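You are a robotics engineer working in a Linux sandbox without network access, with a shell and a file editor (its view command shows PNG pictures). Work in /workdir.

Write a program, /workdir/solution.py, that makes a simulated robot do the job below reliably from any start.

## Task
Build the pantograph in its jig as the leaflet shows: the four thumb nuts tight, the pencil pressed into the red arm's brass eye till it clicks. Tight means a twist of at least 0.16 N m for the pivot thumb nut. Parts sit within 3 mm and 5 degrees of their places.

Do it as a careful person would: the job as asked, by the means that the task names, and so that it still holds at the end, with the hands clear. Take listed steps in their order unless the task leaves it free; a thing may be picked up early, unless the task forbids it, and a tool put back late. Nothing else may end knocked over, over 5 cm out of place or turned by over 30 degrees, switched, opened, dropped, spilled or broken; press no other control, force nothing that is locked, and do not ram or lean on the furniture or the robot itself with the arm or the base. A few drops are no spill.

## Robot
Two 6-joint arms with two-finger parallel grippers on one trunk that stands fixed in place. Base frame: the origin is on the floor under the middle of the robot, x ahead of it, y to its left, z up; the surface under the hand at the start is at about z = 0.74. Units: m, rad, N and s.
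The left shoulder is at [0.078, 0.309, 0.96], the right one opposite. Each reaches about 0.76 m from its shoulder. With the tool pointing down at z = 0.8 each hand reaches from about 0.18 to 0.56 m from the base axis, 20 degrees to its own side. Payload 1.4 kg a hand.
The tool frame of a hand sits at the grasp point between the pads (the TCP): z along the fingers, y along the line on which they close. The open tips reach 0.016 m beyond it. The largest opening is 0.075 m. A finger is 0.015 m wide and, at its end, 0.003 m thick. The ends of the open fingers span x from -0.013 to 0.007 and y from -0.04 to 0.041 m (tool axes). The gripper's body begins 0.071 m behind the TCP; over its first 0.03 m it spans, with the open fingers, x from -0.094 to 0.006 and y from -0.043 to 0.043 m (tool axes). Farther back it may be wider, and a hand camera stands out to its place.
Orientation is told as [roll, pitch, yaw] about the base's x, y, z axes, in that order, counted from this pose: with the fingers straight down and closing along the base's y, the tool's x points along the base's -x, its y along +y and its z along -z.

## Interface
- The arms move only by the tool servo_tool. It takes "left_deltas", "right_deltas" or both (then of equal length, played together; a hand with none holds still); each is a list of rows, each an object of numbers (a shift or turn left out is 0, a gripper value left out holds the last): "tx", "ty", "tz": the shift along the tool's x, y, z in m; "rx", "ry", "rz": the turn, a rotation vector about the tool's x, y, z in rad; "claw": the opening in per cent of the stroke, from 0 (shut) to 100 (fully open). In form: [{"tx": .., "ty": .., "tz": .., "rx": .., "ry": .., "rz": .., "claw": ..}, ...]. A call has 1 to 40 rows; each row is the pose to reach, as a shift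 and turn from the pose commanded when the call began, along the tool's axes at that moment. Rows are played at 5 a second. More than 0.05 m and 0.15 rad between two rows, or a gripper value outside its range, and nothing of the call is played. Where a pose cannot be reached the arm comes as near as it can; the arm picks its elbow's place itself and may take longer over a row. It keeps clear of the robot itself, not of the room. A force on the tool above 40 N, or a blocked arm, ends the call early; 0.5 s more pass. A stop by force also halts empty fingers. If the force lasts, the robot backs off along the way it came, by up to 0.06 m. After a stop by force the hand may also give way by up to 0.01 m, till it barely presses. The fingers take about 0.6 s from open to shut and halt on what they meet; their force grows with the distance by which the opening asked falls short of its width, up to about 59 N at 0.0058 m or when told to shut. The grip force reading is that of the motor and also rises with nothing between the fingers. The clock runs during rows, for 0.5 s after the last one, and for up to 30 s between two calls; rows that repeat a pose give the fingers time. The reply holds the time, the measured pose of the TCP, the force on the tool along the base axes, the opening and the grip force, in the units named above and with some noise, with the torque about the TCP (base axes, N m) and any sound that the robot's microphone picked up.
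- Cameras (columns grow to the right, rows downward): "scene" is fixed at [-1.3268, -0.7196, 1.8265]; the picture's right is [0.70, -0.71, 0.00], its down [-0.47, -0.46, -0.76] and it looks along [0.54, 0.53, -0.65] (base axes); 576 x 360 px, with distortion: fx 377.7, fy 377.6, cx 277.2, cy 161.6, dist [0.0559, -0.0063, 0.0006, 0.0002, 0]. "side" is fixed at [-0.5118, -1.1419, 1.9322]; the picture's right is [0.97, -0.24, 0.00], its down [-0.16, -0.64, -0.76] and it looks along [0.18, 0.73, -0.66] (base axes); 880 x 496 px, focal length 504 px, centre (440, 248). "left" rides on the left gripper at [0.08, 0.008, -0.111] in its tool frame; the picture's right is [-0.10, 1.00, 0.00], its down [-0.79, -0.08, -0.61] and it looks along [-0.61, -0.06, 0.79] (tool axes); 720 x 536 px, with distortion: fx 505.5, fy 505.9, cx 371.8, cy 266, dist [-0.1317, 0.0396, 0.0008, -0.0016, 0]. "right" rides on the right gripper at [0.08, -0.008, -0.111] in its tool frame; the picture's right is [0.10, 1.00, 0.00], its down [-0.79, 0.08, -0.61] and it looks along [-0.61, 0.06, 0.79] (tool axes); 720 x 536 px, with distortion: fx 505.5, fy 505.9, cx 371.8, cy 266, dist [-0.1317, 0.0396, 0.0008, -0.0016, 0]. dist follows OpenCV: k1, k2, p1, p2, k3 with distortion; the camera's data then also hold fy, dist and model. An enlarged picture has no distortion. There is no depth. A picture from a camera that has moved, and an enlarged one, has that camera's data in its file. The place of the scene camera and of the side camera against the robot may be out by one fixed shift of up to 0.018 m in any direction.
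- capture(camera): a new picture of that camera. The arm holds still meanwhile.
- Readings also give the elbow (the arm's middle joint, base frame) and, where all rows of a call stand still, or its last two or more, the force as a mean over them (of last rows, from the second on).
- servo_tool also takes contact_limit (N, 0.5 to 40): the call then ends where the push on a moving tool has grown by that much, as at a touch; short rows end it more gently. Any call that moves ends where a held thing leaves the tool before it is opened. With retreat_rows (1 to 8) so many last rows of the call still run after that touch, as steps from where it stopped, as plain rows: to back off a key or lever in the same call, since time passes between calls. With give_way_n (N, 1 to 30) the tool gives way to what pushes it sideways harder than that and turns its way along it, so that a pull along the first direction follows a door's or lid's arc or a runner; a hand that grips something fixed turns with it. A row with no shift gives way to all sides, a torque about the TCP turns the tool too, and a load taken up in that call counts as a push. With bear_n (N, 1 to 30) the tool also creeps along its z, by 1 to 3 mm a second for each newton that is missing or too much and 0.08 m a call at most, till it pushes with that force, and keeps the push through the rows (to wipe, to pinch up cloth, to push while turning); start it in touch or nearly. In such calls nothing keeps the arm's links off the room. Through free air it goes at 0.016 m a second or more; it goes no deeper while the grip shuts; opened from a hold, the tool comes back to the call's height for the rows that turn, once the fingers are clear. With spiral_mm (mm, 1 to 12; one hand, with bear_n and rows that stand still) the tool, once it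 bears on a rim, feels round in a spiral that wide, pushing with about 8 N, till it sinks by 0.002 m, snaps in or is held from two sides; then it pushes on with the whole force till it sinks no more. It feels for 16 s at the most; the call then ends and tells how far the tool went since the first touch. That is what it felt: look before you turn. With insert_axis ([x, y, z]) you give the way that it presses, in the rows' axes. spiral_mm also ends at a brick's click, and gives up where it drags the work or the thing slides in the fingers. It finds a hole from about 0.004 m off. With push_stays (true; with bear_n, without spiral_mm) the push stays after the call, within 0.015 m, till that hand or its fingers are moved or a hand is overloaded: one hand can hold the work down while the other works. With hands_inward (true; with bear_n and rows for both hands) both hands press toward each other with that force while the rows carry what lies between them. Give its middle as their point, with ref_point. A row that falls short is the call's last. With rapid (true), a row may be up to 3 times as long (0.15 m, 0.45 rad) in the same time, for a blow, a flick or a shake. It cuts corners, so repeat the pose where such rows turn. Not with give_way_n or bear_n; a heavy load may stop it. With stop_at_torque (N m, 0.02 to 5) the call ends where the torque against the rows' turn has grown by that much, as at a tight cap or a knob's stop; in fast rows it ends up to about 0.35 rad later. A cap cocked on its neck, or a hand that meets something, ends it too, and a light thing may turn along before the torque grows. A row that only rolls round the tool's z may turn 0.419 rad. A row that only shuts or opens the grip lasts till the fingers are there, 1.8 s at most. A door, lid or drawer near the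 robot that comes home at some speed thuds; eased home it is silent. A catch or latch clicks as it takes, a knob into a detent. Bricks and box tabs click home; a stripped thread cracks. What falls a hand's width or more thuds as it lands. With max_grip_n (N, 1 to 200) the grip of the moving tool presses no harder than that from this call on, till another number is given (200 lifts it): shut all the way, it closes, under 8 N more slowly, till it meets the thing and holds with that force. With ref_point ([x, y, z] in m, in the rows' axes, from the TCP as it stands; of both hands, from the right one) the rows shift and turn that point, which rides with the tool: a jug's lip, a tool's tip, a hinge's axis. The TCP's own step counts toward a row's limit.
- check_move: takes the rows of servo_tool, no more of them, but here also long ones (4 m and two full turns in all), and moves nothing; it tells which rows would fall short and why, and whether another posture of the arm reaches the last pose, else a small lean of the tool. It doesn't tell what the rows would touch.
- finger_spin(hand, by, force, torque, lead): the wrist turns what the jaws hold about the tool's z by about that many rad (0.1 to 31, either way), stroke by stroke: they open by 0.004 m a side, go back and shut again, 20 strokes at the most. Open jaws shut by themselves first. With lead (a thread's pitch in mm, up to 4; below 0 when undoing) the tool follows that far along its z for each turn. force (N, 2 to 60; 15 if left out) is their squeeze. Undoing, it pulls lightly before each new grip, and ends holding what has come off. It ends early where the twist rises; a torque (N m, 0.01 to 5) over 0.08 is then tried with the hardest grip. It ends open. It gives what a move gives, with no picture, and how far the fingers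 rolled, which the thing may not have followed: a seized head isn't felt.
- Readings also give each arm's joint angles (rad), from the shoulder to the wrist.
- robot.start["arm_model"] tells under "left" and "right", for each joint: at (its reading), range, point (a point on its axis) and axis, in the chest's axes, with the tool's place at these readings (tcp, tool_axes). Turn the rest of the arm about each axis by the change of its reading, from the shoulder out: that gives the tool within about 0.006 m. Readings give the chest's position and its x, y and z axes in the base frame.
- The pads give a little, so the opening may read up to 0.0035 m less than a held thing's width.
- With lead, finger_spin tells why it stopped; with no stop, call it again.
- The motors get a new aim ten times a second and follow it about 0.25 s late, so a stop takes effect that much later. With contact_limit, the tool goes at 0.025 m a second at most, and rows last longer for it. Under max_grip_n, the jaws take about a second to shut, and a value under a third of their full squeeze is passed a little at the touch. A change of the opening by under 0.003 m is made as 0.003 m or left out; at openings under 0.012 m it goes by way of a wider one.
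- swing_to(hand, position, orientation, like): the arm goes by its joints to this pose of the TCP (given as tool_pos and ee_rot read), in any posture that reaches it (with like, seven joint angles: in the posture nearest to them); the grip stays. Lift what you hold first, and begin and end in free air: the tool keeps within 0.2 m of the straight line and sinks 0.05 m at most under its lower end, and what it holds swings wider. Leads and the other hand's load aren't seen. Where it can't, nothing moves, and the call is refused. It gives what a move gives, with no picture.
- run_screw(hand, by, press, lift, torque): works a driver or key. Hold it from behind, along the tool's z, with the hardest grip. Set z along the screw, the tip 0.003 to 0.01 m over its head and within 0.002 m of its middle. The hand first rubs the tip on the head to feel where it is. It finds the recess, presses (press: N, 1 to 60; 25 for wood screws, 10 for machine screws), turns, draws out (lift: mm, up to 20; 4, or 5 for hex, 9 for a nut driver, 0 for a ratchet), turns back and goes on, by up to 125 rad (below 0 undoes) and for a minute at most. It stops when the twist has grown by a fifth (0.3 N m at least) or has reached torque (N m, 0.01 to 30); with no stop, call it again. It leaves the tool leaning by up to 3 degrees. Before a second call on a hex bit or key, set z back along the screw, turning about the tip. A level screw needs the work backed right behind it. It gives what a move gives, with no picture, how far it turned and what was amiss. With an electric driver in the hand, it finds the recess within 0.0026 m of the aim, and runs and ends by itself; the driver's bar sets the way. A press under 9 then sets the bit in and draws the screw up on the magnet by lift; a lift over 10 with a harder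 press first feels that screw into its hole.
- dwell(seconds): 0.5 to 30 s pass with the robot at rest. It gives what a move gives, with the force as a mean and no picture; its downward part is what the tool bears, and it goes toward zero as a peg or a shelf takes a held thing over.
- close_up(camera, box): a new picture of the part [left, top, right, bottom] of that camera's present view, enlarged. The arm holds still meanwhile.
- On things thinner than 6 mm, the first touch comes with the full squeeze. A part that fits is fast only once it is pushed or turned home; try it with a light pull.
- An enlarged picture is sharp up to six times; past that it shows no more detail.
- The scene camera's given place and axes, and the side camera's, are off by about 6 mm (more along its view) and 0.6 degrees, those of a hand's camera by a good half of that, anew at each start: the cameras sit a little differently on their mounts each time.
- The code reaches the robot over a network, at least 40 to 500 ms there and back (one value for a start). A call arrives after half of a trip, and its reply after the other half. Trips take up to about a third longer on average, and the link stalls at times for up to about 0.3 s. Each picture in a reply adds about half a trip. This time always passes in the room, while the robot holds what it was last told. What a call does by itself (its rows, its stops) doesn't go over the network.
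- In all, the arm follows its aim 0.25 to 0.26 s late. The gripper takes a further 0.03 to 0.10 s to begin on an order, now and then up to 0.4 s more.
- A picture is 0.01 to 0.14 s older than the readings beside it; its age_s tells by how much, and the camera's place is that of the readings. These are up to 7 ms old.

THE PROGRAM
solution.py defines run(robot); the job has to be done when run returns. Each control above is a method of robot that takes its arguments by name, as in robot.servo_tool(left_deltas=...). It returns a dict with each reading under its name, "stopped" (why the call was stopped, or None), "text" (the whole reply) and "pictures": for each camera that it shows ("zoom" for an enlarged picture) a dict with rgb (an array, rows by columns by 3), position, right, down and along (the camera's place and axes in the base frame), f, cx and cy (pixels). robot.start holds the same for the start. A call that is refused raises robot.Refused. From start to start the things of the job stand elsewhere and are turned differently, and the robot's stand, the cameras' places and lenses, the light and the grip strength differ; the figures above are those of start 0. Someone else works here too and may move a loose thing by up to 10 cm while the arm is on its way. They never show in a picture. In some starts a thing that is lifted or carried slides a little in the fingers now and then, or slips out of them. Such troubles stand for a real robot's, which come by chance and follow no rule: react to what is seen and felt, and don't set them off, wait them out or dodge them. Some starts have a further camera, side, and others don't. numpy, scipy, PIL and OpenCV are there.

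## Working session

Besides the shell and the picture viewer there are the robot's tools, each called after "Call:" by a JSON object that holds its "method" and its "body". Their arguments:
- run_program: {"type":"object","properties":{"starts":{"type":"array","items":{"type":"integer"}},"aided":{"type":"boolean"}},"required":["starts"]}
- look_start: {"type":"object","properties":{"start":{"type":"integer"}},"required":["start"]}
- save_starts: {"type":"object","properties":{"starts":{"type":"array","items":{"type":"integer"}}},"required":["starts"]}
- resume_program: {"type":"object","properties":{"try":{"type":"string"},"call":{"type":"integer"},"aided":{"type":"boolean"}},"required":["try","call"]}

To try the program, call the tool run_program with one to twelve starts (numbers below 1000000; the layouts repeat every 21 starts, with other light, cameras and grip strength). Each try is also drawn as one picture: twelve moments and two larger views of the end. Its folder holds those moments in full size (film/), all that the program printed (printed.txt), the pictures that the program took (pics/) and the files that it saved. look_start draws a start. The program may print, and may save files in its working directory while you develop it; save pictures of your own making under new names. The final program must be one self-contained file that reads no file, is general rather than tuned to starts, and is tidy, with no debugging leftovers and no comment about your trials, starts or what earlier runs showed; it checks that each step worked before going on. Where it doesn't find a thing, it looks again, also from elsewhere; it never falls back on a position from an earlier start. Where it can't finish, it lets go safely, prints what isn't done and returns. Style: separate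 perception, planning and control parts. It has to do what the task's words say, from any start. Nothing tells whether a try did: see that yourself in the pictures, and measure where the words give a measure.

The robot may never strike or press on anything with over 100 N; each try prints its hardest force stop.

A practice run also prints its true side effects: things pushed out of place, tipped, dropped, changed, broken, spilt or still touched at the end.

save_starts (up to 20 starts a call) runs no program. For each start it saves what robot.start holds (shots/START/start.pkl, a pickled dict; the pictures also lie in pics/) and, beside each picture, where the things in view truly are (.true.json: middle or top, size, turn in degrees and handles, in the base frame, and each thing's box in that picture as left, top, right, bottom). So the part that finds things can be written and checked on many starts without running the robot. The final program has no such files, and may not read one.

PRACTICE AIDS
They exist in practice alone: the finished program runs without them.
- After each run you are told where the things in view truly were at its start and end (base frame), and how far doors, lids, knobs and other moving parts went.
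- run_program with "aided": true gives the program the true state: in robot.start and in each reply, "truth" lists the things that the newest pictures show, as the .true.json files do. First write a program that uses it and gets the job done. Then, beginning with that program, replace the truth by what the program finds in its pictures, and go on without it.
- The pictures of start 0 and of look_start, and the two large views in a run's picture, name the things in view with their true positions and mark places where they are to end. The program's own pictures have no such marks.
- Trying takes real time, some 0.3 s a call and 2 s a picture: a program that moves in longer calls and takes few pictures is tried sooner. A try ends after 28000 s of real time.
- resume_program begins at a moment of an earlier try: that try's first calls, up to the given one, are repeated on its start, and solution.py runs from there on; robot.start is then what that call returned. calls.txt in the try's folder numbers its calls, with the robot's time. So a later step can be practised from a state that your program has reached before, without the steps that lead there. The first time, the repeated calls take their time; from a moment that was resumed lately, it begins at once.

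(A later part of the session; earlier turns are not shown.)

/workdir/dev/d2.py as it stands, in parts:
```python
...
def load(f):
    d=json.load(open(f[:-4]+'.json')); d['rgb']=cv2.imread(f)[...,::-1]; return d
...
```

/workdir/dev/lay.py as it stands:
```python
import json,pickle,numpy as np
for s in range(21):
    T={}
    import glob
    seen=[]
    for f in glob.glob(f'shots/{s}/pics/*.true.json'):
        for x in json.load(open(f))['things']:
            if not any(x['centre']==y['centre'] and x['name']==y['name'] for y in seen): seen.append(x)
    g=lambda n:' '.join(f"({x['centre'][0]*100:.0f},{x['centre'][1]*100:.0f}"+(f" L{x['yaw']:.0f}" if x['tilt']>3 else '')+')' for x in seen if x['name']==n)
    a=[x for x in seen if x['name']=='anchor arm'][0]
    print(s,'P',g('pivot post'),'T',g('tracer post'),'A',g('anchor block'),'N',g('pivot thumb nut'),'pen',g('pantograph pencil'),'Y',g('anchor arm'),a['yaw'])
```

```bash
cd /workdir; python dev/lay.py; python - <<'EOF'
import pickle
log=pickle.load(open('/workdir/runs/030_start1/log.pkl','rb'))
r=log[5][3]; print(r.keys()); print(r['text'])
EOF
```

```text
0 P (66,-38) (45,-11 L30) (62,2) T (40,-34 L-14) A (29,-43) N (62,-25) (61,-31) (32,-31) (27,-16) pen (38,-45) Y (43,28) 168.0
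1 P (66,-7) (40,-28) (64,-43) T (33,-35 L130) A (62,-21) N (37,-33) (30,-42) (51,-21) (73,-31) pen (46,-43) Y (41,33) 166.0
2 P (76,-7) (65,-7) (59,-12) T (42,-20 L96) A (40,-28) N (34,5) (68,-26) (35,-16) (34,-4) pen (49,-32) Y (47,42) 156.0
3 P (41,-38) (72,-29) (38,-33 L-22) T (44,-25 L122) A (33,14) N (43,-19) (42,-28) (35,-25) (62,-37) pen (48,-35) Y (44,36) 180.0
4 P (72,-39) (58,-26) (45,-27) T (75,-22 L-165) A (81,-27) N (74,-44) (45,-48) (49,-33) (37,-6) pen (43,-41) Y (56,26) 179.0
5 P (28,-41) (40,-29) (42,-33) T (54,-24 L91) A (35,-32) N (29,-33) (27,-7) (44,-47) (66,-29) pen (52,-47) Y (55,26) -166.0
6 P (70,-7) (74,-4 L62) (42,-25) T (63,-21 L74) A (74,-34) N (59,-38) (40,-43) (39,-19) (37,-31) pen (52,-40) Y (56,30) 180.0
7 P (36,-39) (36,-30) (68,-27) T (69,-36 L-59) A (49,-45) N (30,-37) (31,-28) (61,-44) (40,-28) pen (42,-45) Y (39,28) 167.0
8 P (39,-13) (44,-24) (75,10) T (48,-27 L35) A (38,-1) N (71,-11) (75,-30) (40,-20) pen (60,-31) Y (47,42) 156.0
9 P (61,-38) (41,-36) (60,-27) T (63,-10 L140) A (68,-41) N (36,-33) (54,-27) (50,-45) (30,-29) pen (35,-42) Y (56,25) 176.0
10 P (78,-37) (52,-22) (42,-37) T (70,4 L-76) A (34,-30) N (67,-15) (37,-38) (34,-14) (35,-25) pen (42,-28) Y (52,32) -165.0
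11 P (64,-31) (55,-30) (61,-35) T (40,-41 L107) A (38,-34) N (65,-11) (31,-42) (66,-46) (45,-31) pen (41,-52) Y (46,21) -165.0
12 P (77,-31) (38,-32) (48,-48) T (45,-42 L22) A (33,-4) N (74,-24) (33,-36) (36,-27) (36,-45) pen (43,-48) Y (47,27) 169.0
13 P (30,21) (32,-3) (44,-2) T (62,13 L130) A (29,3) N (27,-5) (37,-3) (50,-1) (64,-4) pen (40,-10) Y (49,49) 180.0
14 P (57,-17 L-6) (65,-6) (47,-30) T (45,-21 L-156) A (65,-35) N (40,-31) (32,-18) (46,-18) (44,-36) pen (57,-37) Y (46,37) 155.0
15 P (59,-32) (52,-12) (43,-22) T (51,-16 L-19) A (38,2) N (62,-12) (39,-14) (38,-32) (47,-16) pen (50,-26) Y (49,42) -158.0
16 P (70,-23) (37,-28) (45,-20) T (49,-33 L33) A (33,3) N (43,-35) (35,-37) (36,-23) (56,-34) pen (44,-28) Y (55,40) -151.0
17 P (68,1) (63,38 L-85) (41,-10) T (29,10 L172) A (32,4) N (41,3) (45,8) (63,18) (52,-13) pen (33,-4) Y (39,63) -170.0
18 P (66,-33) (41,-20 L-7) (69,7) T (60,-18 L158) A (34,-3) N (38,-21) (42,-28) (50,-36) (47,-25) pen (56,-36) Y (50,38) 173.0
19 P (48,-29 L143) (38,-41) (44,-32) T (44,-27 L-165) A (76,-30) N (36,-29) (35,-16) (35,-37) (46,-29) pen (45,-41) Y (40,29) 156.0
20 P (57,-44) (66,-36) (36,-41) T (31,-31 L-28) A (64,-22) N (52,-41) (46,-28) (54,-20) (32,-9) pen (46,-40) Y (50,30) 180.0
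dict_keys(['stopped', 'text', 'clock', 'left_tool_pos', 'left_ee_rot', 'left_contact_force', 'left_mean force', 'left_ft_torque', 'left_opening', 'left_finger_force', 'left_joint angles', 'left_elbow', 'right_tool_pos', 'right_ee_rot', 'right_contact_force', 'right_mean force', 'right_ft_torque', 'right_opening', 'right_finger_force', 'right_joint angles', 'right_elbow', "right joints allow a turn about the tool's z of", 'chest position', 'chest axes', 'truth'])
clock: 810.9
left_tool_pos: [0.2818, 0.4556, 1.0477]
left_ee_rot: [0.016, -0.236, 0.6]
left_contact_force: [0.7, 0.4, 0.5]
left_mean force: [0.36, -0.08, 0.29]
left_ft_torque: [0.0, 0.0, 0.01]
left_opening: 0.03
left_finger_force: 0.2
left_joint angles: [-0.602, -0.019, 0.0, 1.559, 1.367, 1.587, -0.002]
left_elbow: [0.0721, 0.3081, 1.2239]
right_tool_pos: [0.3467, 0.0239, 0.8067]
right_ee_rot: [0.019, 0.043, 1.702]
right_contact_force: [-0.5, -0.2, 2.7]
right_mean force: [-0.69, -1.33, 1.33]
right_ft_torque: [0.0, 0.02, 0.01]
right_opening: 0.0243
right_finger_force: 51.8
right_joint angles: [0.925, 0.93, 0.0, 1.175, 1.08, 1.588, -0.777]
right_elbow: [0.1989, -0.1151, 1.118]
right joints allow a turn about the tool's z of: [2.967, -1.222]
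chest position: [0.0, -0.0, 0.9599]
chest axes: [[1.0, 0.0, 0.0], [0.0, 1.0, 0.0], [0.0, 0.0, 1.0]]
```

```bash
cd /workdir; ls; wc -l src/*.py; ls dev; cat dev/h.py; cat dev/build.py
```

```text
dev
dump.py
m1.png
m2.png
m3.png
mont.py
pics
rot.py
runs
shots
solution.py
src
start0
  149 src/10_geometry.py
  152 src/15_shapes.py
   85 src/20_things.py
  100 src/25_robot.py
  163 src/30_vision.py
   72 src/35_jig.py
  215 src/40_parts.py
   80 src/45_calibration.py
  182 src/50_scene.py
   62 src/60_terrain.py
   65 src/62_grasps.py
  141 src/64_planner.py
  184 src/70_arm.py
  156 src/80_worker.py
   43 src/85_skills.py
 1849 total
an1.py
an2.py
an3.py
base0.py
build.py
cal1.pkl
cal1.py
cal2.py
cal3.py
cal4.py
cal5.py
d1.py
d2.py
d3.py
dbg.py
dims.py
f1.py
f2.py
f3.py
f4.py
geo.py
h.py
j1.py
j2.py
j3.py
jig1.pkl
jigfit0.py
jigfit1.py
k0.py
k1.py
kin0.py
lay.py
lib.py
p1.py
panto.py
s1.py
stiff.py
survey.pkl
t1.py
t2.py
t3.py
t4.py
t5.py
t6.py
t7.py
t8.py
v1.py
import sys; sys.path.insert(0,'/workdir/dev')
sys.dont_write_bytecode=True
import panto
from panto import *
import traceback
exec(open('/workdir/dev/dbg.py').read())
class Spy:
    def __init__(s,robot,n=0):
        s.r=robot; s.n=n; s.start=robot.start; s.Refused=robot.Refused; s.log=[]; s.clock=0; s.truth=robot.start.get('truth')
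    def __getattr__(s,name):
        if name.startswith('__'): raise AttributeError(name)
        f=getattr(s.r,name)
        def call(**kw):
            r=f(**kw); s.n+=1
            s.clock=r.get('clock',s.clock); s.truth=r.get('truth',s.truth)
            s.log.append((s.n,name,kw,{k:v for k,v in r.items() if k!='pictures'}))
            return r
        return call
def checkpoint(w,label):
    spy=w.arms[0].robot
    for a in w.arms: a.robot=None
    pickle.dump((spy.n,w),open(f'ck_{label}.pkl','wb'))
    for a in w.arms: a.robot=spy
    print(f'[ck {label} call {spy.n} t={spy.clock:.0f}]')
def restore(robot,path):
    n,w=pickle.load(open(path,'rb'))
    spy=Spy(robot,n)
    for a in w.arms: a.robot=spy
    return spy,w
def savelog(spy): pickle.dump(spy.log,open('log.pkl','wb'))
def mm(v): return np.round(np.array(v)*1000,1)
def describe(T):
    return f'{mm(T[:3,3])} yaw {np.degrees(heading(T[:3,0])):.0f} tilt {np.degrees(np.arccos(np.clip(T[2,2],-1,1))):.1f}'
def tooldesc(T):
    return f'{mm(T[:3,3])} lean {np.degrees(np.arccos(np.clip(-T[2,2],-1,1))):.0f} yaw {np.degrees(heading(T[:3,1]))-90:.0f}'
def seat_pose(S,name): return S.jig@pose(SEAT[name]-Z*JIG_THICKNESS)
def near_truth(spy,kind,p):
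    ts=[t for t in (spy.truth or []) if kind in t['name']]
    return min(ts,key=lambda t:norm(np.array(t['centre'])-p)) if ts else None
def tr(spy,kind,p):
    t=near_truth(spy,kind,p)
    return t and (t['centre'],t['yaw'],t['tilt'],t['foot_top_z'])
def extra(r):
    return ' | '.join(l for l in r['text'].split('\n') if not any(l.startswith(k) for k in('left_','right_','chest','clock','right joints','left joints')))
def choose(w,kind,goal):
    ms=[(plan_move(w.scene,w.arms,t,goal),t) for t in w.scene.loose(kind)]
    ms=[x for x in ms if x[0]]
    return min(ms,key=lambda x:x[0].cost)
def say(step,t,m):
    print(step.name,m.arm.name,'final' if m.final else 'RELAY',round(m.cost,1),m.grasp.width,tooldesc(t.pose@m.grasp.tool),'->',tooldesc(m.goal@m.grasp.tool))
def heldpic(arm):
    tp=tool_picture(arm,arm.last_picture); return draw(tp,[(shown(tp,arm.held.shape,arm.hold),(0,0,255))])
def seenpic(w,arm,t):
    p=w.scene.view(arm,arm.last_picture); return draw(p,[(shown(p,t.shape,t.pose),(0,0,255))])
def small(ims,n,name,k=0.5): montage([cv2.resize(i,None,fx=k,fy=k,interpolation=cv2.INTER_AREA) for i in ims],n,name)
def get(w,step,ims):
    for k in range(3):
        try: return get1(w,step,ims)
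        except Trouble as e:
            print('TROUBLE',e)
            for a in w.arms:
                if not a.parked: a.move(shifted(a.pose,Z*0.04))
def get1(w,step,ims):
    goal=w.scene.jig@step.place
    while True:
        m,t=choose(w,step.kind,goal); w.inspect(m.arm,t,t.pose@m.grasp.tool)
        m,t=choose(w,step.kind,goal); say(step,t,m); arm=m.arm
        ex=w.examine
        def spyex(arm,t):
            try: ex(arm,t)
            finally: ims.append(seenpic(w,arm,t)); print(' seen',round(w.last_fit.support,2),describe(t.pose))
        w.examine=spyex
        try: w.pick(t,m)
        finally: del w.examine
        fit=w.carry(arm,m.goal,0.04); ims.append(heldpic(arm))
        print(' held',arm.opening,round(fit.support,2),fit.count,mm(to_twist(arm.hold@m.grasp.tool)))
        if m.final: return m,t
        w.lay_down(arm,m.goal); w.let_go(arm)
import glob
parts=[open(f).read().strip('\n') for f in sorted(glob.glob('/workdir/src/*.py'))]
open('/workdir/dev/panto.py','w').write('\n\n\n'.join(parts)+'\n')
```

```bash
cd /workdir; cat src/10_geometry.py src/15_shapes.py src/20_things.py
```

```text
import copy
import functools
import itertools
from collections import namedtuple

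import cv2
import numpy as np
from scipy.spatial import ConvexHull
from scipy.spatial.transform import Rotation

# ----------------------------------------------------------------------------
# Geometry. Poses are 4 x 4 matrices, twists are (shift, turn) in a pose's own axes.
# ----------------------------------------------------------------------------

X, Y, Z = np.eye(3)
DOWN = np.diag([-1.0, 1.0, -1.0])


def unit(v):
    v = np.asarray(v, float)
    return v / (np.linalg.norm(v, axis=-1, keepdims=True) + 1e-12)


def norm(v):
    return float(np.linalg.norm(v))


def wrap(angle, period=2 * np.pi):
    return (angle + period / 2) % period - period / 2


def rot(vector):
    return cv2.Rodrigues(np.asarray(vector, float))[0]


def rotvec(R):
    return Rotation.from_matrix(R).as_rotvec()


def rx(a):
    c, s = np.cos(a), np.sin(a)
    return np.array([[1, 0, 0], [0, c, -s], [0, s, c]])


def ry(a):
    c, s = np.cos(a), np.sin(a)
    return np.array([[c, 0, s], [0, 1, 0], [-s, 0, c]])


def rz(a):
    c, s = np.cos(a), np.sin(a)
    return np.array([[c, -s, 0], [s, c, 0], [0, 0, 1]])


def pose(t=(0, 0, 0), R=None):
    T = np.eye(4)
    T[:3, 3] = t
    if R is not None:
        T[:3, :3] = R
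    return T


def inv(T):
    return pose(-T[:3, :3].T @ T[:3, 3], T[:3, :3].T)


def apply(T, points):
    return np.asarray(points, float) @ T[:3, :3].T + T[:3, 3]


def shifted(T, shift):
    return pose(T[:3, 3] + shift, T[:3, :3])


def turned(T, vector, about):
    """T turned by a rotation vector about a point, both in the outer frame."""
    R = rot(vector)
    return pose(about + R @ (T[:3, 3] - about), R @ T[:3, :3])


def between(start, end, share):
    turn = rotvec(end[:3, :3] @ start[:3, :3].T)
    return pose(start[:3, 3] + (end - start)[:3, 3] * share, rot(turn * share) @ start[:3, :3])


def from_twist(twist):
    return pose(twist[:3], rot(twist[3:]))


def to_twist(T):
    return np.r_[T[:3, 3], rotvec(T[:3, :3])]


def adjoint(T):
    """Carries twists from T's own axes to the outer frame."""
    R = T[:3, :3]
    return np.block([[R, np.cross(T[:3, 3], R.T).T], [np.zeros((3, 3)), R]])


def spread(shift, turn):
    """Covariance of a twist from its standard deviations."""
    return np.diag(np.r_[np.ones(3) * shift, np.ones(3) * turn] ** 2)


def heading(v):
    return float(np.arctan2(v[1], v[0]))


def level(angle):
    return np.array([np.cos(angle), np.sin(angle), 0.0])


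def angle_between(a, b):
    return float(np.arccos(np.clip(unit(a) @ unit(b), -1, 1)))


def box_corners(low, high):
    return np.array(list(itertools.product(*zip(low, high))), float)


class Solid:
    """A convex body, as its corners and its faces: inside, normals @ point < offsets."""

    def __init__(self, corners):
        self.corners = np.array(corners, float)
        planes = np.unique(np.round(ConvexHull(self.corners).equations, 7), axis=0)
        self.normals, self.offsets = planes[:, :3], -planes[:, 3]
        self.middle = self.corners.mean(0)
        self.radius = np.linalg.norm(self.corners - self.middle, axis=1).max()

    def at(self, T):
        other = object.__new__(Solid)
        other.corners, other.middle, other.radius = apply(T, self.corners), apply(T, self.middle), self.radius
        other.normals = self.normals @ T[:3, :3].T
        other.offsets = self.offsets + other.normals @ T[:3, 3]
        return other

    def distance(self, points):
        """How far points lie outside at least; negative inside."""
        return (points @ self.normals.T - self.offsets).max(-1)

    def hides(self, points, eye, grow=0.0):
        """Whether the body lies between each point and the eye."""
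        room = self.offsets + grow - points @ self.normals.T
        rate = (eye - points) @ self.normals.T
        share = room / np.where(abs(rate) < 1e-12, 1e-12, rate)
        enter = np.where(rate <= -1e-12, share, 0).max(-1)
        leave = np.where(rate > -1e-12, share, 1).min(-1)
        return enter < leave
# ----------------------------------------------------------------------------
# Shapes, and the edges that they show to an eye
# ----------------------------------------------------------------------------

Edges = namedtuple("Edges", "point tangent inward colour")
ANY, DARK, LIGHT = (0, 0, 0), (-1, -1, -1), (1, 1, 1)


def join(parts):
    return Edges(*(np.concatenate(column) for column in zip(*parts)))


def some(edges, keep):
    return Edges(*(column[keep] for column in edges))


def moved(edges, T):
    R = T[:3, :3]
    return Edges(apply(T, edges.point), edges.tangent @ R.T, edges.inward @ R.T, edges.colour)


def line_edges(a, b, inward, count, colour=ANY, trim=0.1):
    """Samples of a straight edge. colour is how the inside differs from the outside, if known."""
    a, b = np.array(a, float), np.array(b, float)
    along = np.linspace(trim, 1 - trim, count)[:, None]
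    return Edges(a + (b - a) * along, *(np.tile(unit(v), (count, 1)) for v in (b - a, inward, colour)))


def outline_edges(corners, count, colour=ANY, trim=0.15):
    corners = np.array(corners, float)
    middle = corners.mean(0)
    return join([line_edges(a, b, middle - (a + b) / 2, count, colour, trim)
                 for a, b in zip(corners, np.roll(corners, -1, 0))])


def ring_edges(centre, radius, count, colour=ANY):
    a = (np.arange(count) + 0.5) / count * 2 * np.pi
    out = np.c_[np.cos(a), np.sin(a), 0 * a]
    return Edges(centre + radius * out, np.cross(Z, out), -out, np.tile(unit(colour), (count, 1)))


def square(centre, side):
    return centre + side / 2 * np.array([[-1, -1, 0], [1, -1, 0], [1, 1, 0], [-1, 1, 0]])


class Block:
    """A box about the z axis, with rounded edges."""

    def __init__(self, stuff, length, width, bottom, top, colour=ANY, rounding=0.0, creases=False):
        self.stuff = stuff
        self.centre = Z * (bottom + top) / 2
        self.half = np.array([length, width, top - bottom]) / 2
        self.colour, self.rounding, self.creases = colour, rounding, creases
        self.solid = Solid(box_corners(self.centre - self.half, self.centre + self.half))

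    def edges(self, eye):
        core, parts = self.half - self.rounding, []
        for k, a, b in itertools.product(range(3), (-1, 1), (-1, 1)):
            i, j = (k + 1) % 3, (k + 2) % 3
            axis, first, second = np.eye(3)[k], a * np.eye(3)[i], b * np.eye(3)[j]
            middle = self.centre + (first + second) * core
            facing = [(eye - middle) @ side > self.rounding for side in (first, second)]
            if facing[0] != facing[1]:
                out, colour = unit(np.cross(axis, eye - middle)), self.colour
                out *= np.sign(out @ (first + second))
            elif facing[0] and self.creases:
                out, colour = unit(first + second), ANY
            else:
                continue
            middle = middle + out * self.rounding
            inward = -out if facing[0] != facing[1] else first - second
            count = int(np.clip(core[k] / 0.001, 3, 30))
            parts.append(line_edges(middle - axis * core[k], middle + axis * core[k], inward, count, colour,
                                    min(0.25, 0.0008 / core[k])))
        return join(parts)


class Round:
    """A cylinder or cone about the z axis. ends tells which of its two rims show as edges."""

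    def __init__(self, stuff, bottom, top, lower, upper=None, colour=ANY, ends=(True, True)):
        self.stuff = stuff
        self.rims = ((bottom, lower), (top, lower if upper is None else upper))
        self.colour, self.ends = colour, ends
        self.solid = Solid(np.vstack([ring_edges(Z * z, max(r, 1e-4), 12).point for z, r in self.rims]))

    def edges(self, eye):
        (bottom, lower), (top, upper) = self.rims
        slope = (upper - lower) / (top - bottom)
        limit = (lower + slope * (eye[2] - bottom)) / max(norm(eye[:2]), 1e-6)
        parts = [line_edges(X, Y, Z, 0)]
        if abs(limit) < 1:
            for side in (-1, 1):
                out = level(heading(eye) + side * np.arccos(limit))
                parts.append(line_edges(Z * bottom + out * lower, Z * top + out * upper, -out,
                                        int(np.clip((top - bottom) / 0.0018, 1, 20)), self.colour, 0.15))
        for (z, radius), sign, shown in zip(self.rims, (-1, 1), self.ends):
            if shown:
                ring = ring_edges(Z * z, radius, int(np.clip(radius / 0.0004, 8, 36)), self.colour)
                wall = -ring.inward @ level(heading(eye)) > limit
                if (eye[2] - z) * sign > 0:
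                    parts.append(some(ring, ~wall))
                else:
                    parts.append(some(ring._replace(inward=ring.inward * 0.1 - sign * Z), wall))
        return join(parts)


class Mark:
    """A round hole or spot in a top face."""
    solid = None

    def __init__(self, centre, radius, colour=DARK):
        self.centre = np.array(centre, float)
        self.ring = ring_edges(self.centre, radius, 14, colour)

    def edges(self, eye):
        return some(self.ring, np.full(14, unit(eye - self.centre)[2] > 0.2))


def skin(solid, spacing):
    """Points all over a body's surface."""
    points = []
    for triangle in solid.corners[ConvexHull(solid.corners).simplices]:
        count = int(np.linalg.norm(triangle - np.roll(triangle, 1, 0), axis=1).max() / spacing * 1.5) + 1
        points += [np.array([i, j, count - i - j]) @ triangle / count for i in range(count + 1) for j in range(count + 1 - i)]
    points = np.vstack([solid.corners, points])
    first = np.unique(np.round(points / spacing), axis=0, return_index=True)[1]
    return points[np.union1d(first, np.arange(len(solid.corners)))]


class Shape:
    """Pieces that make up a thing. Its true edges may lie off theirs by the roughness."""

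    def __init__(self, *pieces, roughness=0.00012):
        self.pieces, self.roughness = pieces, roughness
        self.solids = [piece.solid for piece in pieces if piece.solid]
        self.corners = np.vstack([solid.corners for solid in self.solids])
        self.skin = np.vstack([skin(solid, 0.006) for solid in self.solids])
        self.middle = (self.corners.min(0) + self.corners.max(0)) / 2

    def edges(self, eye):
        parts = []
        for piece in self.pieces:
            edges = piece.edges(eye)
            for solid in self.solids:
                if solid is not piece.solid:
                    edges = some(edges, ~solid.hides(edges.point, eye, -0.0002))
            parts.append(edges)
        return join(parts)

    def at(self, T):
        return [solid.at(T) for solid in self.solids]
# ----------------------------------------------------------------------------
# The things of the job. The jig's frame lies on its top, in the tracer post's socket.
# A part's frame lies in the middle of its underside.
# ----------------------------------------------------------------------------

TABLE = 0.74
JIG_THICKNESS = 0.02
PITCH = 0.14
RISE = PITCH * np.sin(np.radians(50))
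SEAT = {"tracer": np.array([0, 0, 0.0]), "left": np.array([RISE, 0.09, 0]),
        "right": np.array([RISE, -0.09, 0]), "far": np.array([2 * RISE, 0, 0]),
        "anchor": np.array([0, 0.18, 0]), "pencil": np.array([0, -0.18, 0])}
POST_SEATS = ("far", "left", "right", "tracer")
BOARD = np.array([[RISE - 0.135, -0.215, 0], [RISE + 0.135, -0.215, 0],
                  [RISE + 0.135, 0.215, 0], [RISE - 0.135, 0.215, 0]])
SCREWS = np.array([[-0.01475, 0.09, 0], [-0.01475, -0.09, 0], [RISE + 0.12, 0.2, 0], [RISE + 0.12, -0.2, 0]])
PROP = pose((0.040, -0.146, 0), rz(np.radians(40)))
WORK_AREA = np.array([[-0.12, -0.56], [0.48, 0.54]])
CLUTTER_HEIGHT = 0.22

SHOULDER = 0.030
STUD_TOP = 0.054
ARM_THICKNESS = 0.006
NUT_HEIGHT = 0.014
NUT_WIDTH = 0.026
WHEEL = 0.009
REST_TOP = TABLE + 0.016


def stud(top, chamfer, tip):
    return (Round("steel", SHOULDER, top - chamfer, 0.00295, ends=(False, False)),
            Round("steel", top - chamfer, top, 0.00295, tip, ends=(False, True)))


def bar(stuff, holes):
    return Shape(Block(stuff, PITCH * (holes - 1) + 0.024, 0.018, 0, ARM_THICKNESS),
                 *(Mark((PITCH * (k - (holes - 1) / 2), 0, ARM_THICKNESS), 0.0033, ANY) for k in range(holes)))


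PENCIL = (Round("gold", 0.041, 0.053, 0.008, ends=(True, False)), Round("gold", 0, 0.041, 0.004, ends=(False, False)),
          Round("gold", 0.053, 0.057, 0.008, 0.004, ends=(False, False)),
          Round("gold", 0.057, 0.081, 0.004, ends=(False, True)))
SHAPES = {
    "pivot post": Shape(Block("black", 0.0177, 0.0177, 0.008, SHOULDER, DARK, 0.0008),
                        Round("white", 0.002, 0.008, 0.0042, 0.005, ends=(False, False)),
                        Round("white", 0, 0.002, 0.002, 0.0042, ends=(False, False)), *stud(STUD_TOP, 0.0012, 0.0018)),
    "tracer post": Shape(Block("gold", 0.0177, 0.0177, 0.008, SHOULDER, ANY, 0.0008),
                         Round("steel", 0, 0.008, 0.0001, 0.0042, ends=(False, False)), *stud(STUD_TOP, 0.0012, 0.0018)),
    "anchor block": Shape(Block("teal", 0.032, 0.032, 0, SHOULDER, ANY, 0.0008, creases=True), *stud(0.046, 0.002, 0.0016)),
    "thumb nut": Shape(Round("white", 0.0044, NUT_HEIGHT - 0.0004, 0.0127), Round("white", 0, 0.0044, 0.008, ends=(True, False)),
                       Mark(Z * NUT_HEIGHT, 0.0034), roughness=0.00045),
    "anchor arm": bar("yellow", 3),
    "link arm": bar("blue", 2),
    "pencil arm": bar("red", 3),
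    "pencil": Shape(*PENCIL),
    "pencil in stand": Shape(*PENCIL, Block("brown", 0.044, 0.044, -0.003, 0.041)),
    "pencil stand": Shape(Block("brown", 0.044, 0.044, -0.003, 0.041)),
    "post holder": Shape(Block("brown", 0.1, 0.13, 0, 0.018)),
    "board": Shape(Block("wood", 0.27, 0.43, -JIG_THICKNESS, 0)),
    "rail": Shape(Block("brown", 0.016, 0.06, -0.008, 0)),
    "prop": Shape(Block("brown", 0.024, 0.03, 0, 0.02, DARK)),
}
BARS = ("anchor arm", "link arm", "pencil arm")
POSTS = ("pivot post", "tracer post")


SEATED = -0.016
LOWER, UPPER, TOP = SEATED + SHOULDER + ARM_THICKNESS * np.arange(3)
Step = namedtuple("Step", "name kind place studs")


def bar_step(name, kind, height, *studs, end=None):
    first, last = SEAT[end or studs[0]], SEAT[studs[-1]]
    return Step(name, kind, pose((first + last) / 2 + Z * height, rz(heading(first - last))), studs)


LEAFLET = (
    [Step(seat, "pivot post", pose(SEAT[seat] + Z * SEATED), ()) for seat in ("far", "left", "right")],
    [Step(seat, kind, pose(SEAT[seat] + Z * SEATED), ()) for seat, kind in (("anchor", "anchor block"), ("tracer", "tracer post"))],
    [bar_step("yellow arm", "anchor arm", LOWER, "anchor", "left", "far"),
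     bar_step("lower link", "link arm", LOWER, "tracer", "right")],
    [bar_step("red arm", "pencil arm", UPPER, "right", "far", end="pencil"),
     bar_step("upper link", "link arm", UPPER, "tracer", "left")],
    [Step(seat + " nut", "thumb nut", pose(SEAT[seat] + Z * TOP), (seat,)) for seat in POST_SEATS],
    [Step("pencil", "pencil", pose(SEAT["pencil"] + Z * SEATED), ())])
```

```bash
cd /workdir; cat src/70_arm.py src/80_worker.py
```

```text
# ----------------------------------------------------------------------------
# Control: one arm. Its joints are springs with friction, so each is aimed past its goal.
# ----------------------------------------------------------------------------

STIFFNESS = np.array([80, 75, 80, 10, 10, 10.0])
LAG = np.array([6.5, 8, 9, 12, 12.5, 12]) / 1000
LAG_BY_LOAD = np.array([0, 1.7, 1.2, 4, 4, 0]) / 1000
SAG_BY_LOAD = np.array([0, -0.3, -0.5, 2, 0, 0]) / 1000
SCATTER = np.array([1.8, 3.5, 5, 3, 2.2, 2.2]) / 1000
SHOULDER_JOINT = np.eye(6)[1]
HOME = np.array([-0.6, 0.0, 1.55, 1.35, np.pi / 2, 0])
SUBSETS = np.array(list(itertools.product((False, True), repeat=6)))


class Trouble(Exception):
    """A step did not go as planned."""


def fewest_joints(J, miss):
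    """A step of the joints against a miss. Each joint that moves adds its scatter, so few are used."""
    options = []
    for subset in SUBSETS[1:]:
        step, used = np.zeros(6), J[:, subset]
        step[subset] = np.linalg.solve(used.T @ used + np.eye(subset.sum()) / 0.05 ** 2, used.T @ miss)
        options.append((norm(miss - J @ step) ** 2 + norm(used * SCATTER[subset]) ** 2 + 0.01 * subset.sum(), step))
    return min(options, key=lambda option: option[0])[1]


class Arm:
    def __init__(self, robot, name):
        start = robot.start
        self.robot, self.name = robot, name
        first, second = start["arm_model"][name]["point"][:2]
        self.chain = Chain(-1 if name == "left" else 1, np.add(start["chest position"], [*first[:2], second[2]]))
        self.q, self.slack = np.delete(start[name + "_joint angles"], 2), np.zeros(6)
        self.read(start)
        self.aim = self.q.copy()
        mount = inv(self.chain.tool(self.q)) @ reported_pose(start["pictures"][name])
        self.calibration = Calibration(self.chain, mount)
        self.held = self.hold = self.grasp = self.last_picture = None
        self.home, self.parked = HOME, False

    @property
    def pose(self):
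        return self.calibration.tool(self.q, self.slack)

    def read(self, reply, route=()):
        """Takes in a reply's readings. route is the way that the joints were meant to come."""
        q = np.delete(reply[self.name + "_joint angles"], 2)
        T = self.chain.tool(q)
        R = Rotation.from_euler("xyz", reply[self.name + "_ee_rot"]).as_matrix() @ DOWN
        miss = np.r_[reply[self.name + "_tool_pos"] - T[:3, 3], rotvec(R @ T[:3, :3].T)]
        weight = np.r_[5, 5, 5, 1, 1, 1]
        J = self.chain.jacobian(q) * weight[:, None]
        self.arrive(q + np.linalg.solve(J.T @ J + np.eye(6), J.T @ (miss * weight)), route)
        self.opening, self.squeeze = reply[self.name + "_opening"], reply[self.name + "_finger_force"]
        self.force = np.array(reply.get(self.name + "_mean force", reply[self.name + "_contact_force"]))
        self.reply = reply

    def arrive(self, q, route=()):
        slack = np.clip(self.slack - (q - self.q) / PLAY, -1, 1)
        for point in route:
            slack = np.where(abs(q - point) > 0.012, np.sign(point - q), slack)
        self.q, self.slack = q, slack

    def picture(self, box=None):
        if box is None:
            data = self.robot.capture(camera=self.name)["pictures"][self.name]
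        else:
            data = self.robot.close_up(camera=self.name, box=[int(side) for side in box])["pictures"]["zoom"]
        self.arrive(self.chain.joints(reported_pose(data) @ inv(self.calibration.mount)))
        self.last_picture = data
        return data

    def play(self, aims, opening=None, route=(), **options):
        """Plays joint aims as rows, with further rows where a step is too long."""
        steps, last = [], self.aim
        for aim in np.clip(aims, HARD_RANGE[:, 0], HARD_RANGE[:, 1]):
            speeds = [self.chain.jacobian(q) @ (aim - last) for q in (last, (last + aim) / 2, aim)]
            count = int(max(max(norm(v[:3]) / 0.046, norm(v[3:]) / 0.14) for v in speeds)) + 1
            steps += list(np.linspace(last, aim, count + 1)[1:])
            last = aim
        while steps:
            batch, steps, origin = steps[:40], steps[40:], inv(self.chain.tool(self.aim))
            rows = [dict(zip(("tx", "ty", "tz", "rx", "ry", "rz"), map(float, to_twist(origin @ self.chain.tool(aim)))))
                    for aim in batch]
            if opening is not None:
                rows = [dict(row, claw=float(np.clip(100 * opening / STROKE, 0, 100))) for row in rows]
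            reply = self.robot.servo_tool(**{self.name + "_deltas": rows}, **options)
            self.aim = batch[-1]
            self.read(reply, route)
            if reply["stopped"]:
                self.recover()
                raise Trouble(f"the {self.name} arm was stopped: {reply['stopped']}")

    def recover(self):
        """After a stop the commanded pose is unknown: rises, then sets it anew."""
        up = self.chain.tool(self.q)[2, :3]
        rows = [dict(zip(("tx", "ty", "tz"), map(float, up * rise))) for rise in np.linspace(0.01, 0.07, 7)]
        self.read(self.robot.servo_tool(**{self.name + "_deltas": rows}))
        self.aim = np.clip(self.q, JOINT_RANGE[:, 0], JOINT_RANGE[:, 1])
        T = self.chain.tool(self.aim)
        orientation = Rotation.from_matrix(T[:3, :3] @ DOWN).as_euler("xyz")
        self.read(self.robot.swing_to(hand=self.name, position=T[:3, 3].tolist(), orientation=orientation.tolist()))

    def lead(self, q, direction):
        """How far past its goal each joint has to be aimed; direction runs from -1 to 1."""
        load = self.chain.weight(q)
        return SAG_BY_LOAD * load + direction * (LAG + LAG_BY_LOAD * abs(load))

    def run(self, route, opening=None, rest=1, forces=None, point=(0, 0, 0), **options):
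        """Takes the joints along a route. forces, one for each step, are to act at a point of the tool."""
        trail, aims = self.q, []
        for k, q in enumerate(route):
            trail = q - np.clip(q - trail, -0.004, 0.004)
            direction = (q - trail) / 0.004
            aims.append(q + self.lead(q, direction) + self.calibration.x[Calibration.SLACK] * direction)
            if forces is not None:
                aims[-1] = aims[-1] + self.chain.jacobian(q, point)[:3].T @ forces[k] / STIFFNESS
        self.play(aims + aims[-1:] * rest, opening, route[:-1], **options)

    def work(self, stages, point, drop=0.0, rest=1):
        """Lowers the held thing by drop, with the shoulder alone, then takes it through stages.

        A stage is the thing's pose (None to stay), the force at its point by then, and a number of rows.
        """
        point = apply(self.hold, point)
        turn = -drop / self.chain.jacobian(self.q, point)[2, 1]
        route = [self.q + SHOULDER_JOINT * turn * k for k in ((0.3, 0.65, 1, 1) if drop else (0,))]
        forces = [0 * Z] * len(route)
        start = self.calibration.tool(route[-1], self.slack) @ self.hold
        for T, force, count in stages:
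            shares = np.linspace(0, 1, count + 1)[1:]
            route += [route[-1] if T is None else self.calibration.motors(between(start, T, k) @ inv(self.hold))
                      for k in shares]
            forces += [forces[-1] + (force - forces[-1]) * k for k in shares]
            start = start if T is None else T
        self.run(route, rest=rest, forces=forces, point=point)

    def line(self, T, step=0.02):
        """The joints' route for a straight move of the tool."""
        start, miss = self.pose, self.miss(T)
        count = int(max(norm(miss[:3]), 0.3 * norm(miss[3:])) / step) + 1
        return [self.calibration.motors(between(start, T, k)) for k in np.linspace(0, 1, count + 1)[1:]]

    def move(self, T, step=0.02, **options):
        self.run(self.line(T, step), **options)

    def miss(self, T, point=(0, 0, 0)):
        """The shift of a point of the tool and the turn that are left to reach T, in the base's axes."""
        now = self.pose
        return np.r_[apply(T, point) - apply(now, point), rotvec(T[:3, :3] @ now[:3, :3].T)]

    def settle(self, T, within, point=(0, 0, 0), landing=False, tries=8):
        """Nudges the joints till the tool is within the given shifts and turns of T.

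        When landing, it is enough that the shoulder alone can bring it there.
        """
        for attempt in range(tries + 1):
            miss, J = self.miss(T, point), self.chain.jacobian(self.q, point)
            if landing:
                arc = J[:, 1] / J[2, 1]
                miss, J = miss - arc * miss[2], J - np.outer(arc, J[2])
            miss, J = miss / within, J / within[:, None]
            if norm(miss) < 1 + 0.1 * attempt or attempt == tries:
                return norm(miss)
            step = fewest_joints(J, miss)
            direction = np.sign(step) * (abs(step) > 0.0005)
            step += self.calibration.x[Calibration.SLACK] * (self.slack + direction) * abs(direction)
            aim = self.q + step + self.lead(self.q, direction)
            further = self.aim + 0.7 * step
            self.play([np.where((further - aim) * direction > 0, further, aim)])

    def poise(self, T, point, within, height=0.005):
        """Brings the held thing over T, so that the shoulder alone can lower it there. Tells how far."""
        tool, point = T @ inv(self.hold), apply(self.hold, point)
        q = self.calibration.motors(tool)
        self.move(self.calibration.tool(q + SHOULDER_JOINT * height / self.chain.jacobian(q, point)[2, 1], 0), 0.008)
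        self.last_settle = self.settle(tool, within, point, landing=True)
        return -self.miss(tool, point)[2]

    def grip(self, opening, force=200):
        self.play([self.aim], opening, max_grip_n=force)

# ----------------------------------------------------------------------------
# Control: looking around, going about, and taking things
# ----------------------------------------------------------------------------

STOCK = {"pivot post": 3, "tracer post": 1, "anchor block": 1, "anchor arm": 1, "link arm": 2, "pencil arm": 1,
         "thumb nut": 4, "pencil in stand": 1, "post holder": 1}
LOOKOUTS = {"right": ((0.02, -0.34), (0.27, -0.36), (0.29, -0.1), (-0.03, -0.1)),
            "left": ((0.29, 0.03), (0.1, 0.34), (-0.03, 0.05))}
SMALL_KINDS = tuple(kind for kind in STOCK if kind not in BARS)
GRASP_WITHIN = np.array([0.0015, 0.0015, 0.0015, 0.03, 0.03, 0.03])


def zoom_box(picture, points, least=130):
    """A part of a whole picture that shows the points."""
    at = picture.project(points)
    at = at[picture.shows(at, -40)] if picture.shows(at, -40).any() else at
    size = np.array([picture.width, picture.height])
    half = np.array([1, 0.75]) * np.clip(((at.max(0) - at.min(0)) * (0.5, 0.67)).max() + 30, least / 2, size[1] * 0.66)
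    centre = np.clip((at.max(0) + at.min(0)) / 2, half, size - half)
    return np.r_[centre - half, centre + half]


class Worker:
    def __init__(self, robot):
        self.arms = [Arm(robot, "right"), Arm(robot, "left")]
        self.scene = Scene()

    def look(self, arm):
        picture = self.scene.view(arm, arm.picture())
        self.scene.locate_hand(arm, picture)
        return picture

    def look_closely(self, arm, picture, points):
        return self.scene.view(arm, arm.picture(zoom_box(picture, points)))

    def travel(self, arm, goal, opening=None):
        """Takes a hand to the goal's joint angles, with the other one out of the way."""
        for other in self.arms:
            if other is not arm and not other.parked:
                self.park(other)
        arm.parked = False
        self.fly(arm, goal, opening)

    def fly(self, arm, goal, opening=None):
        route = [goal] if self.scene.jig is None or arm.calibration.last_fix is None else transit(
            arm, Terrain(self.scene, arm.held), goal, max(arm.opening, opening or 0))
        arm.run(route, opening)

    def park(self, arm):
        self.fly(arm, arm.home)
        arm.parked = True

    def go_and_look(self, arm, point, distance=0.33, yaws=None, opening=STROKE):
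        terrain = Terrain(self.scene, arm.held) if arm.calibration.last_fix else None
        for farther in (0, 0.06, 0.12, 0.2):
            goal = view_pose(arm, terrain, point, distance + farther, yaws)
            if goal is not None:
                self.travel(arm, goal, None if arm.held else opening)
                return self.look(arm)
        return None

    def calibrate(self, arm):
        """Finds the jig with an arm's camera, and the fingers in front of it."""
        side = -arm.chain.side
        spots = [(0.48, y * side, TABLE) for y in (0.08, 0.25, -0.06)] + [(0.36, 0.1 * side, TABLE), (0.6, 0.1 * side, TABLE)]
        if self.scene.jig is not None:
            spots.insert(0, apply(self.scene.jig, (RISE, 0.05 * side, 0)))
        for spot in spots:
            self.go_and_look(arm, np.array(spot), 0.38)
            if arm.calibration.last_fix:
                break
        else:
            raise Trouble(f"the {arm.name} camera does not find the jig")
        for turn in (0.5, -0.4, 0):
            pictures = []
            for opening, swing in ((STROKE, turn), (0, -turn)):
                spot = apply(self.scene.jig, (0.05, 0.09 * side, 0))
                self.go_and_look(arm, spot, 0.27, [heading(spot - arm.chain.shoulder) + swing], opening)
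                pictures.append((arm.last_picture, arm.opening))
            if locate_fingers(arm, pictures):
                return
        raise Trouble(f"the {arm.name} camera does not find the fingers")

    def survey(self, arms, kinds, enough):
        """Looks over the table, from other sides and with the fingers otherwise, till enough is found."""
        for round_, (turn, opening) in enumerate(((0, STROKE), (0.5, 0), (-0.5, STROKE))):
            for arm, (x, y) in ((arm, spot) for arm in arms for spot in LOOKOUTS[arm.name]):
                if round_ and enough():
                    return
                point = apply(self.scene.jig, (x, y, -JIG_THICKNESS))
                yaws = heading(point - arm.chain.shoulder) + turn + np.linspace(-0.3, 0.3, 3)
                picture = self.go_and_look(arm, point, yaws=yaws, opening=opening)
                if picture is not None:
                    self.scene.search(arm, picture, kinds)

    def prepare(self):
        for arm in self.arms:
            raised = shifted(arm.pose, Z * (1.04 - arm.pose[2, 3]))
            arm.run([np.clip(arm.calibration.motors(raised), *JOINT_RANGE.T), arm.home])
            arm.parked = True
        for arm in self.arms[::-1]:
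            self.calibrate(arm)
        self.survey(self.arms, STOCK, lambda: all(len(self.scene.loose(kind)) >= count for kind, count in STOCK.items()))

    def inspect(self, arm, thing, tool=None):
        """Searches a thing's neighbourhood from close by, from the side on which it is to be taken."""
        yaws = None if tool is None else heading(tool[:3, 1]) - np.pi / 2 + np.linspace(-0.3, 0.3, 5)
        distance = 0.3 if thing.kind in BARS else 0.21
        picture = self.go_and_look(arm, thing.middle, distance, yaws) or self.go_and_look(arm, thing.middle, distance)
        if picture is not None:
            self.scene.search(arm, picture, BARS if thing.kind in BARS else SMALL_KINDS)

    def examine(self, arm, thing):
        """Measures a loose thing between the open fingers."""
        picture = self.look(arm)
        if thing.kind in BARS:
            fit = self.scene.measure(arm, picture, thing, thing.pose, 0.002, 0.01, 0.005)
        else:
            reach = int(0.006 * picture.scale(thing.middle))
            match = match_outline(picture, self.scene.materials(arm, picture), thing.shape, thing.pose, reach)
            close = self.look_closely(arm, picture, apply(match.pose, thing.shape.corners))
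            fit = self.scene.measure(arm, close, thing, match.pose, 0.002, 0.04)
        self.last_fit = fit
        if fit.support < 0.5:
            raise Trouble(f"the {thing.kind} is not where it was")
        thing.pose = fit.pose

    def pick(self, thing, move):
        arm, grasp = move.arm, move.grasp
        opening, pad = grasp.width + FINGER_ROOM, apply(inv(grasp.tool), grasp.point)
        self.travel(arm, arm.calibration.motors(shifted(thing.pose @ grasp.tool, Z * HOVER)), opening)
        arm.move(shifted(thing.pose @ grasp.tool, Z * 0.022), 0.012)
        self.examine(arm, thing)
        target = thing.pose @ grasp.tool
        arm.settle(shifted(target, Z * 0.02), GRASP_WITHIN * (1.5, 1.5, 4, 1.5, 1.5, 1.5), pad)
        arm.move(target, 0.006)
        arm.settle(target, GRASP_WITHIN, pad)
        hold = inv(arm.pose) @ thing.pose
        arm.grip(0)
        if abs(arm.opening + 0.001 - grasp.width) > 0.003:
            raise Trouble(f"the fingers closed to {arm.opening:.4f} m on the {thing.kind}")
        slip = to_twist(pose(-pad) @ hold @ grasp.tool @ pose(pad)) * (1, 0, 1, 0, 1, 0)
        arm.held, arm.grasp, arm.hold = thing, grasp, pose(pad) @ from_twist(slip) @ pose(-pad) @ inv(grasp.tool)
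        arm.move(shifted(target, Z * HOVER), 0.012)

    def check_hold(self, arm):
        """Measures the hand against the jig, and the held thing against the hand."""
        picture = self.look(arm)
        data = arm.last_picture
        if arm.held.kind not in BARS:
            data = arm.picture(zoom_box(picture, apply(arm.held.pose, arm.held.shape.corners)))
        fit = self.last_fit = locate_held(arm, [data])
        if fit.support > 0.5:
            arm.hold = fit.pose
        return fit
```

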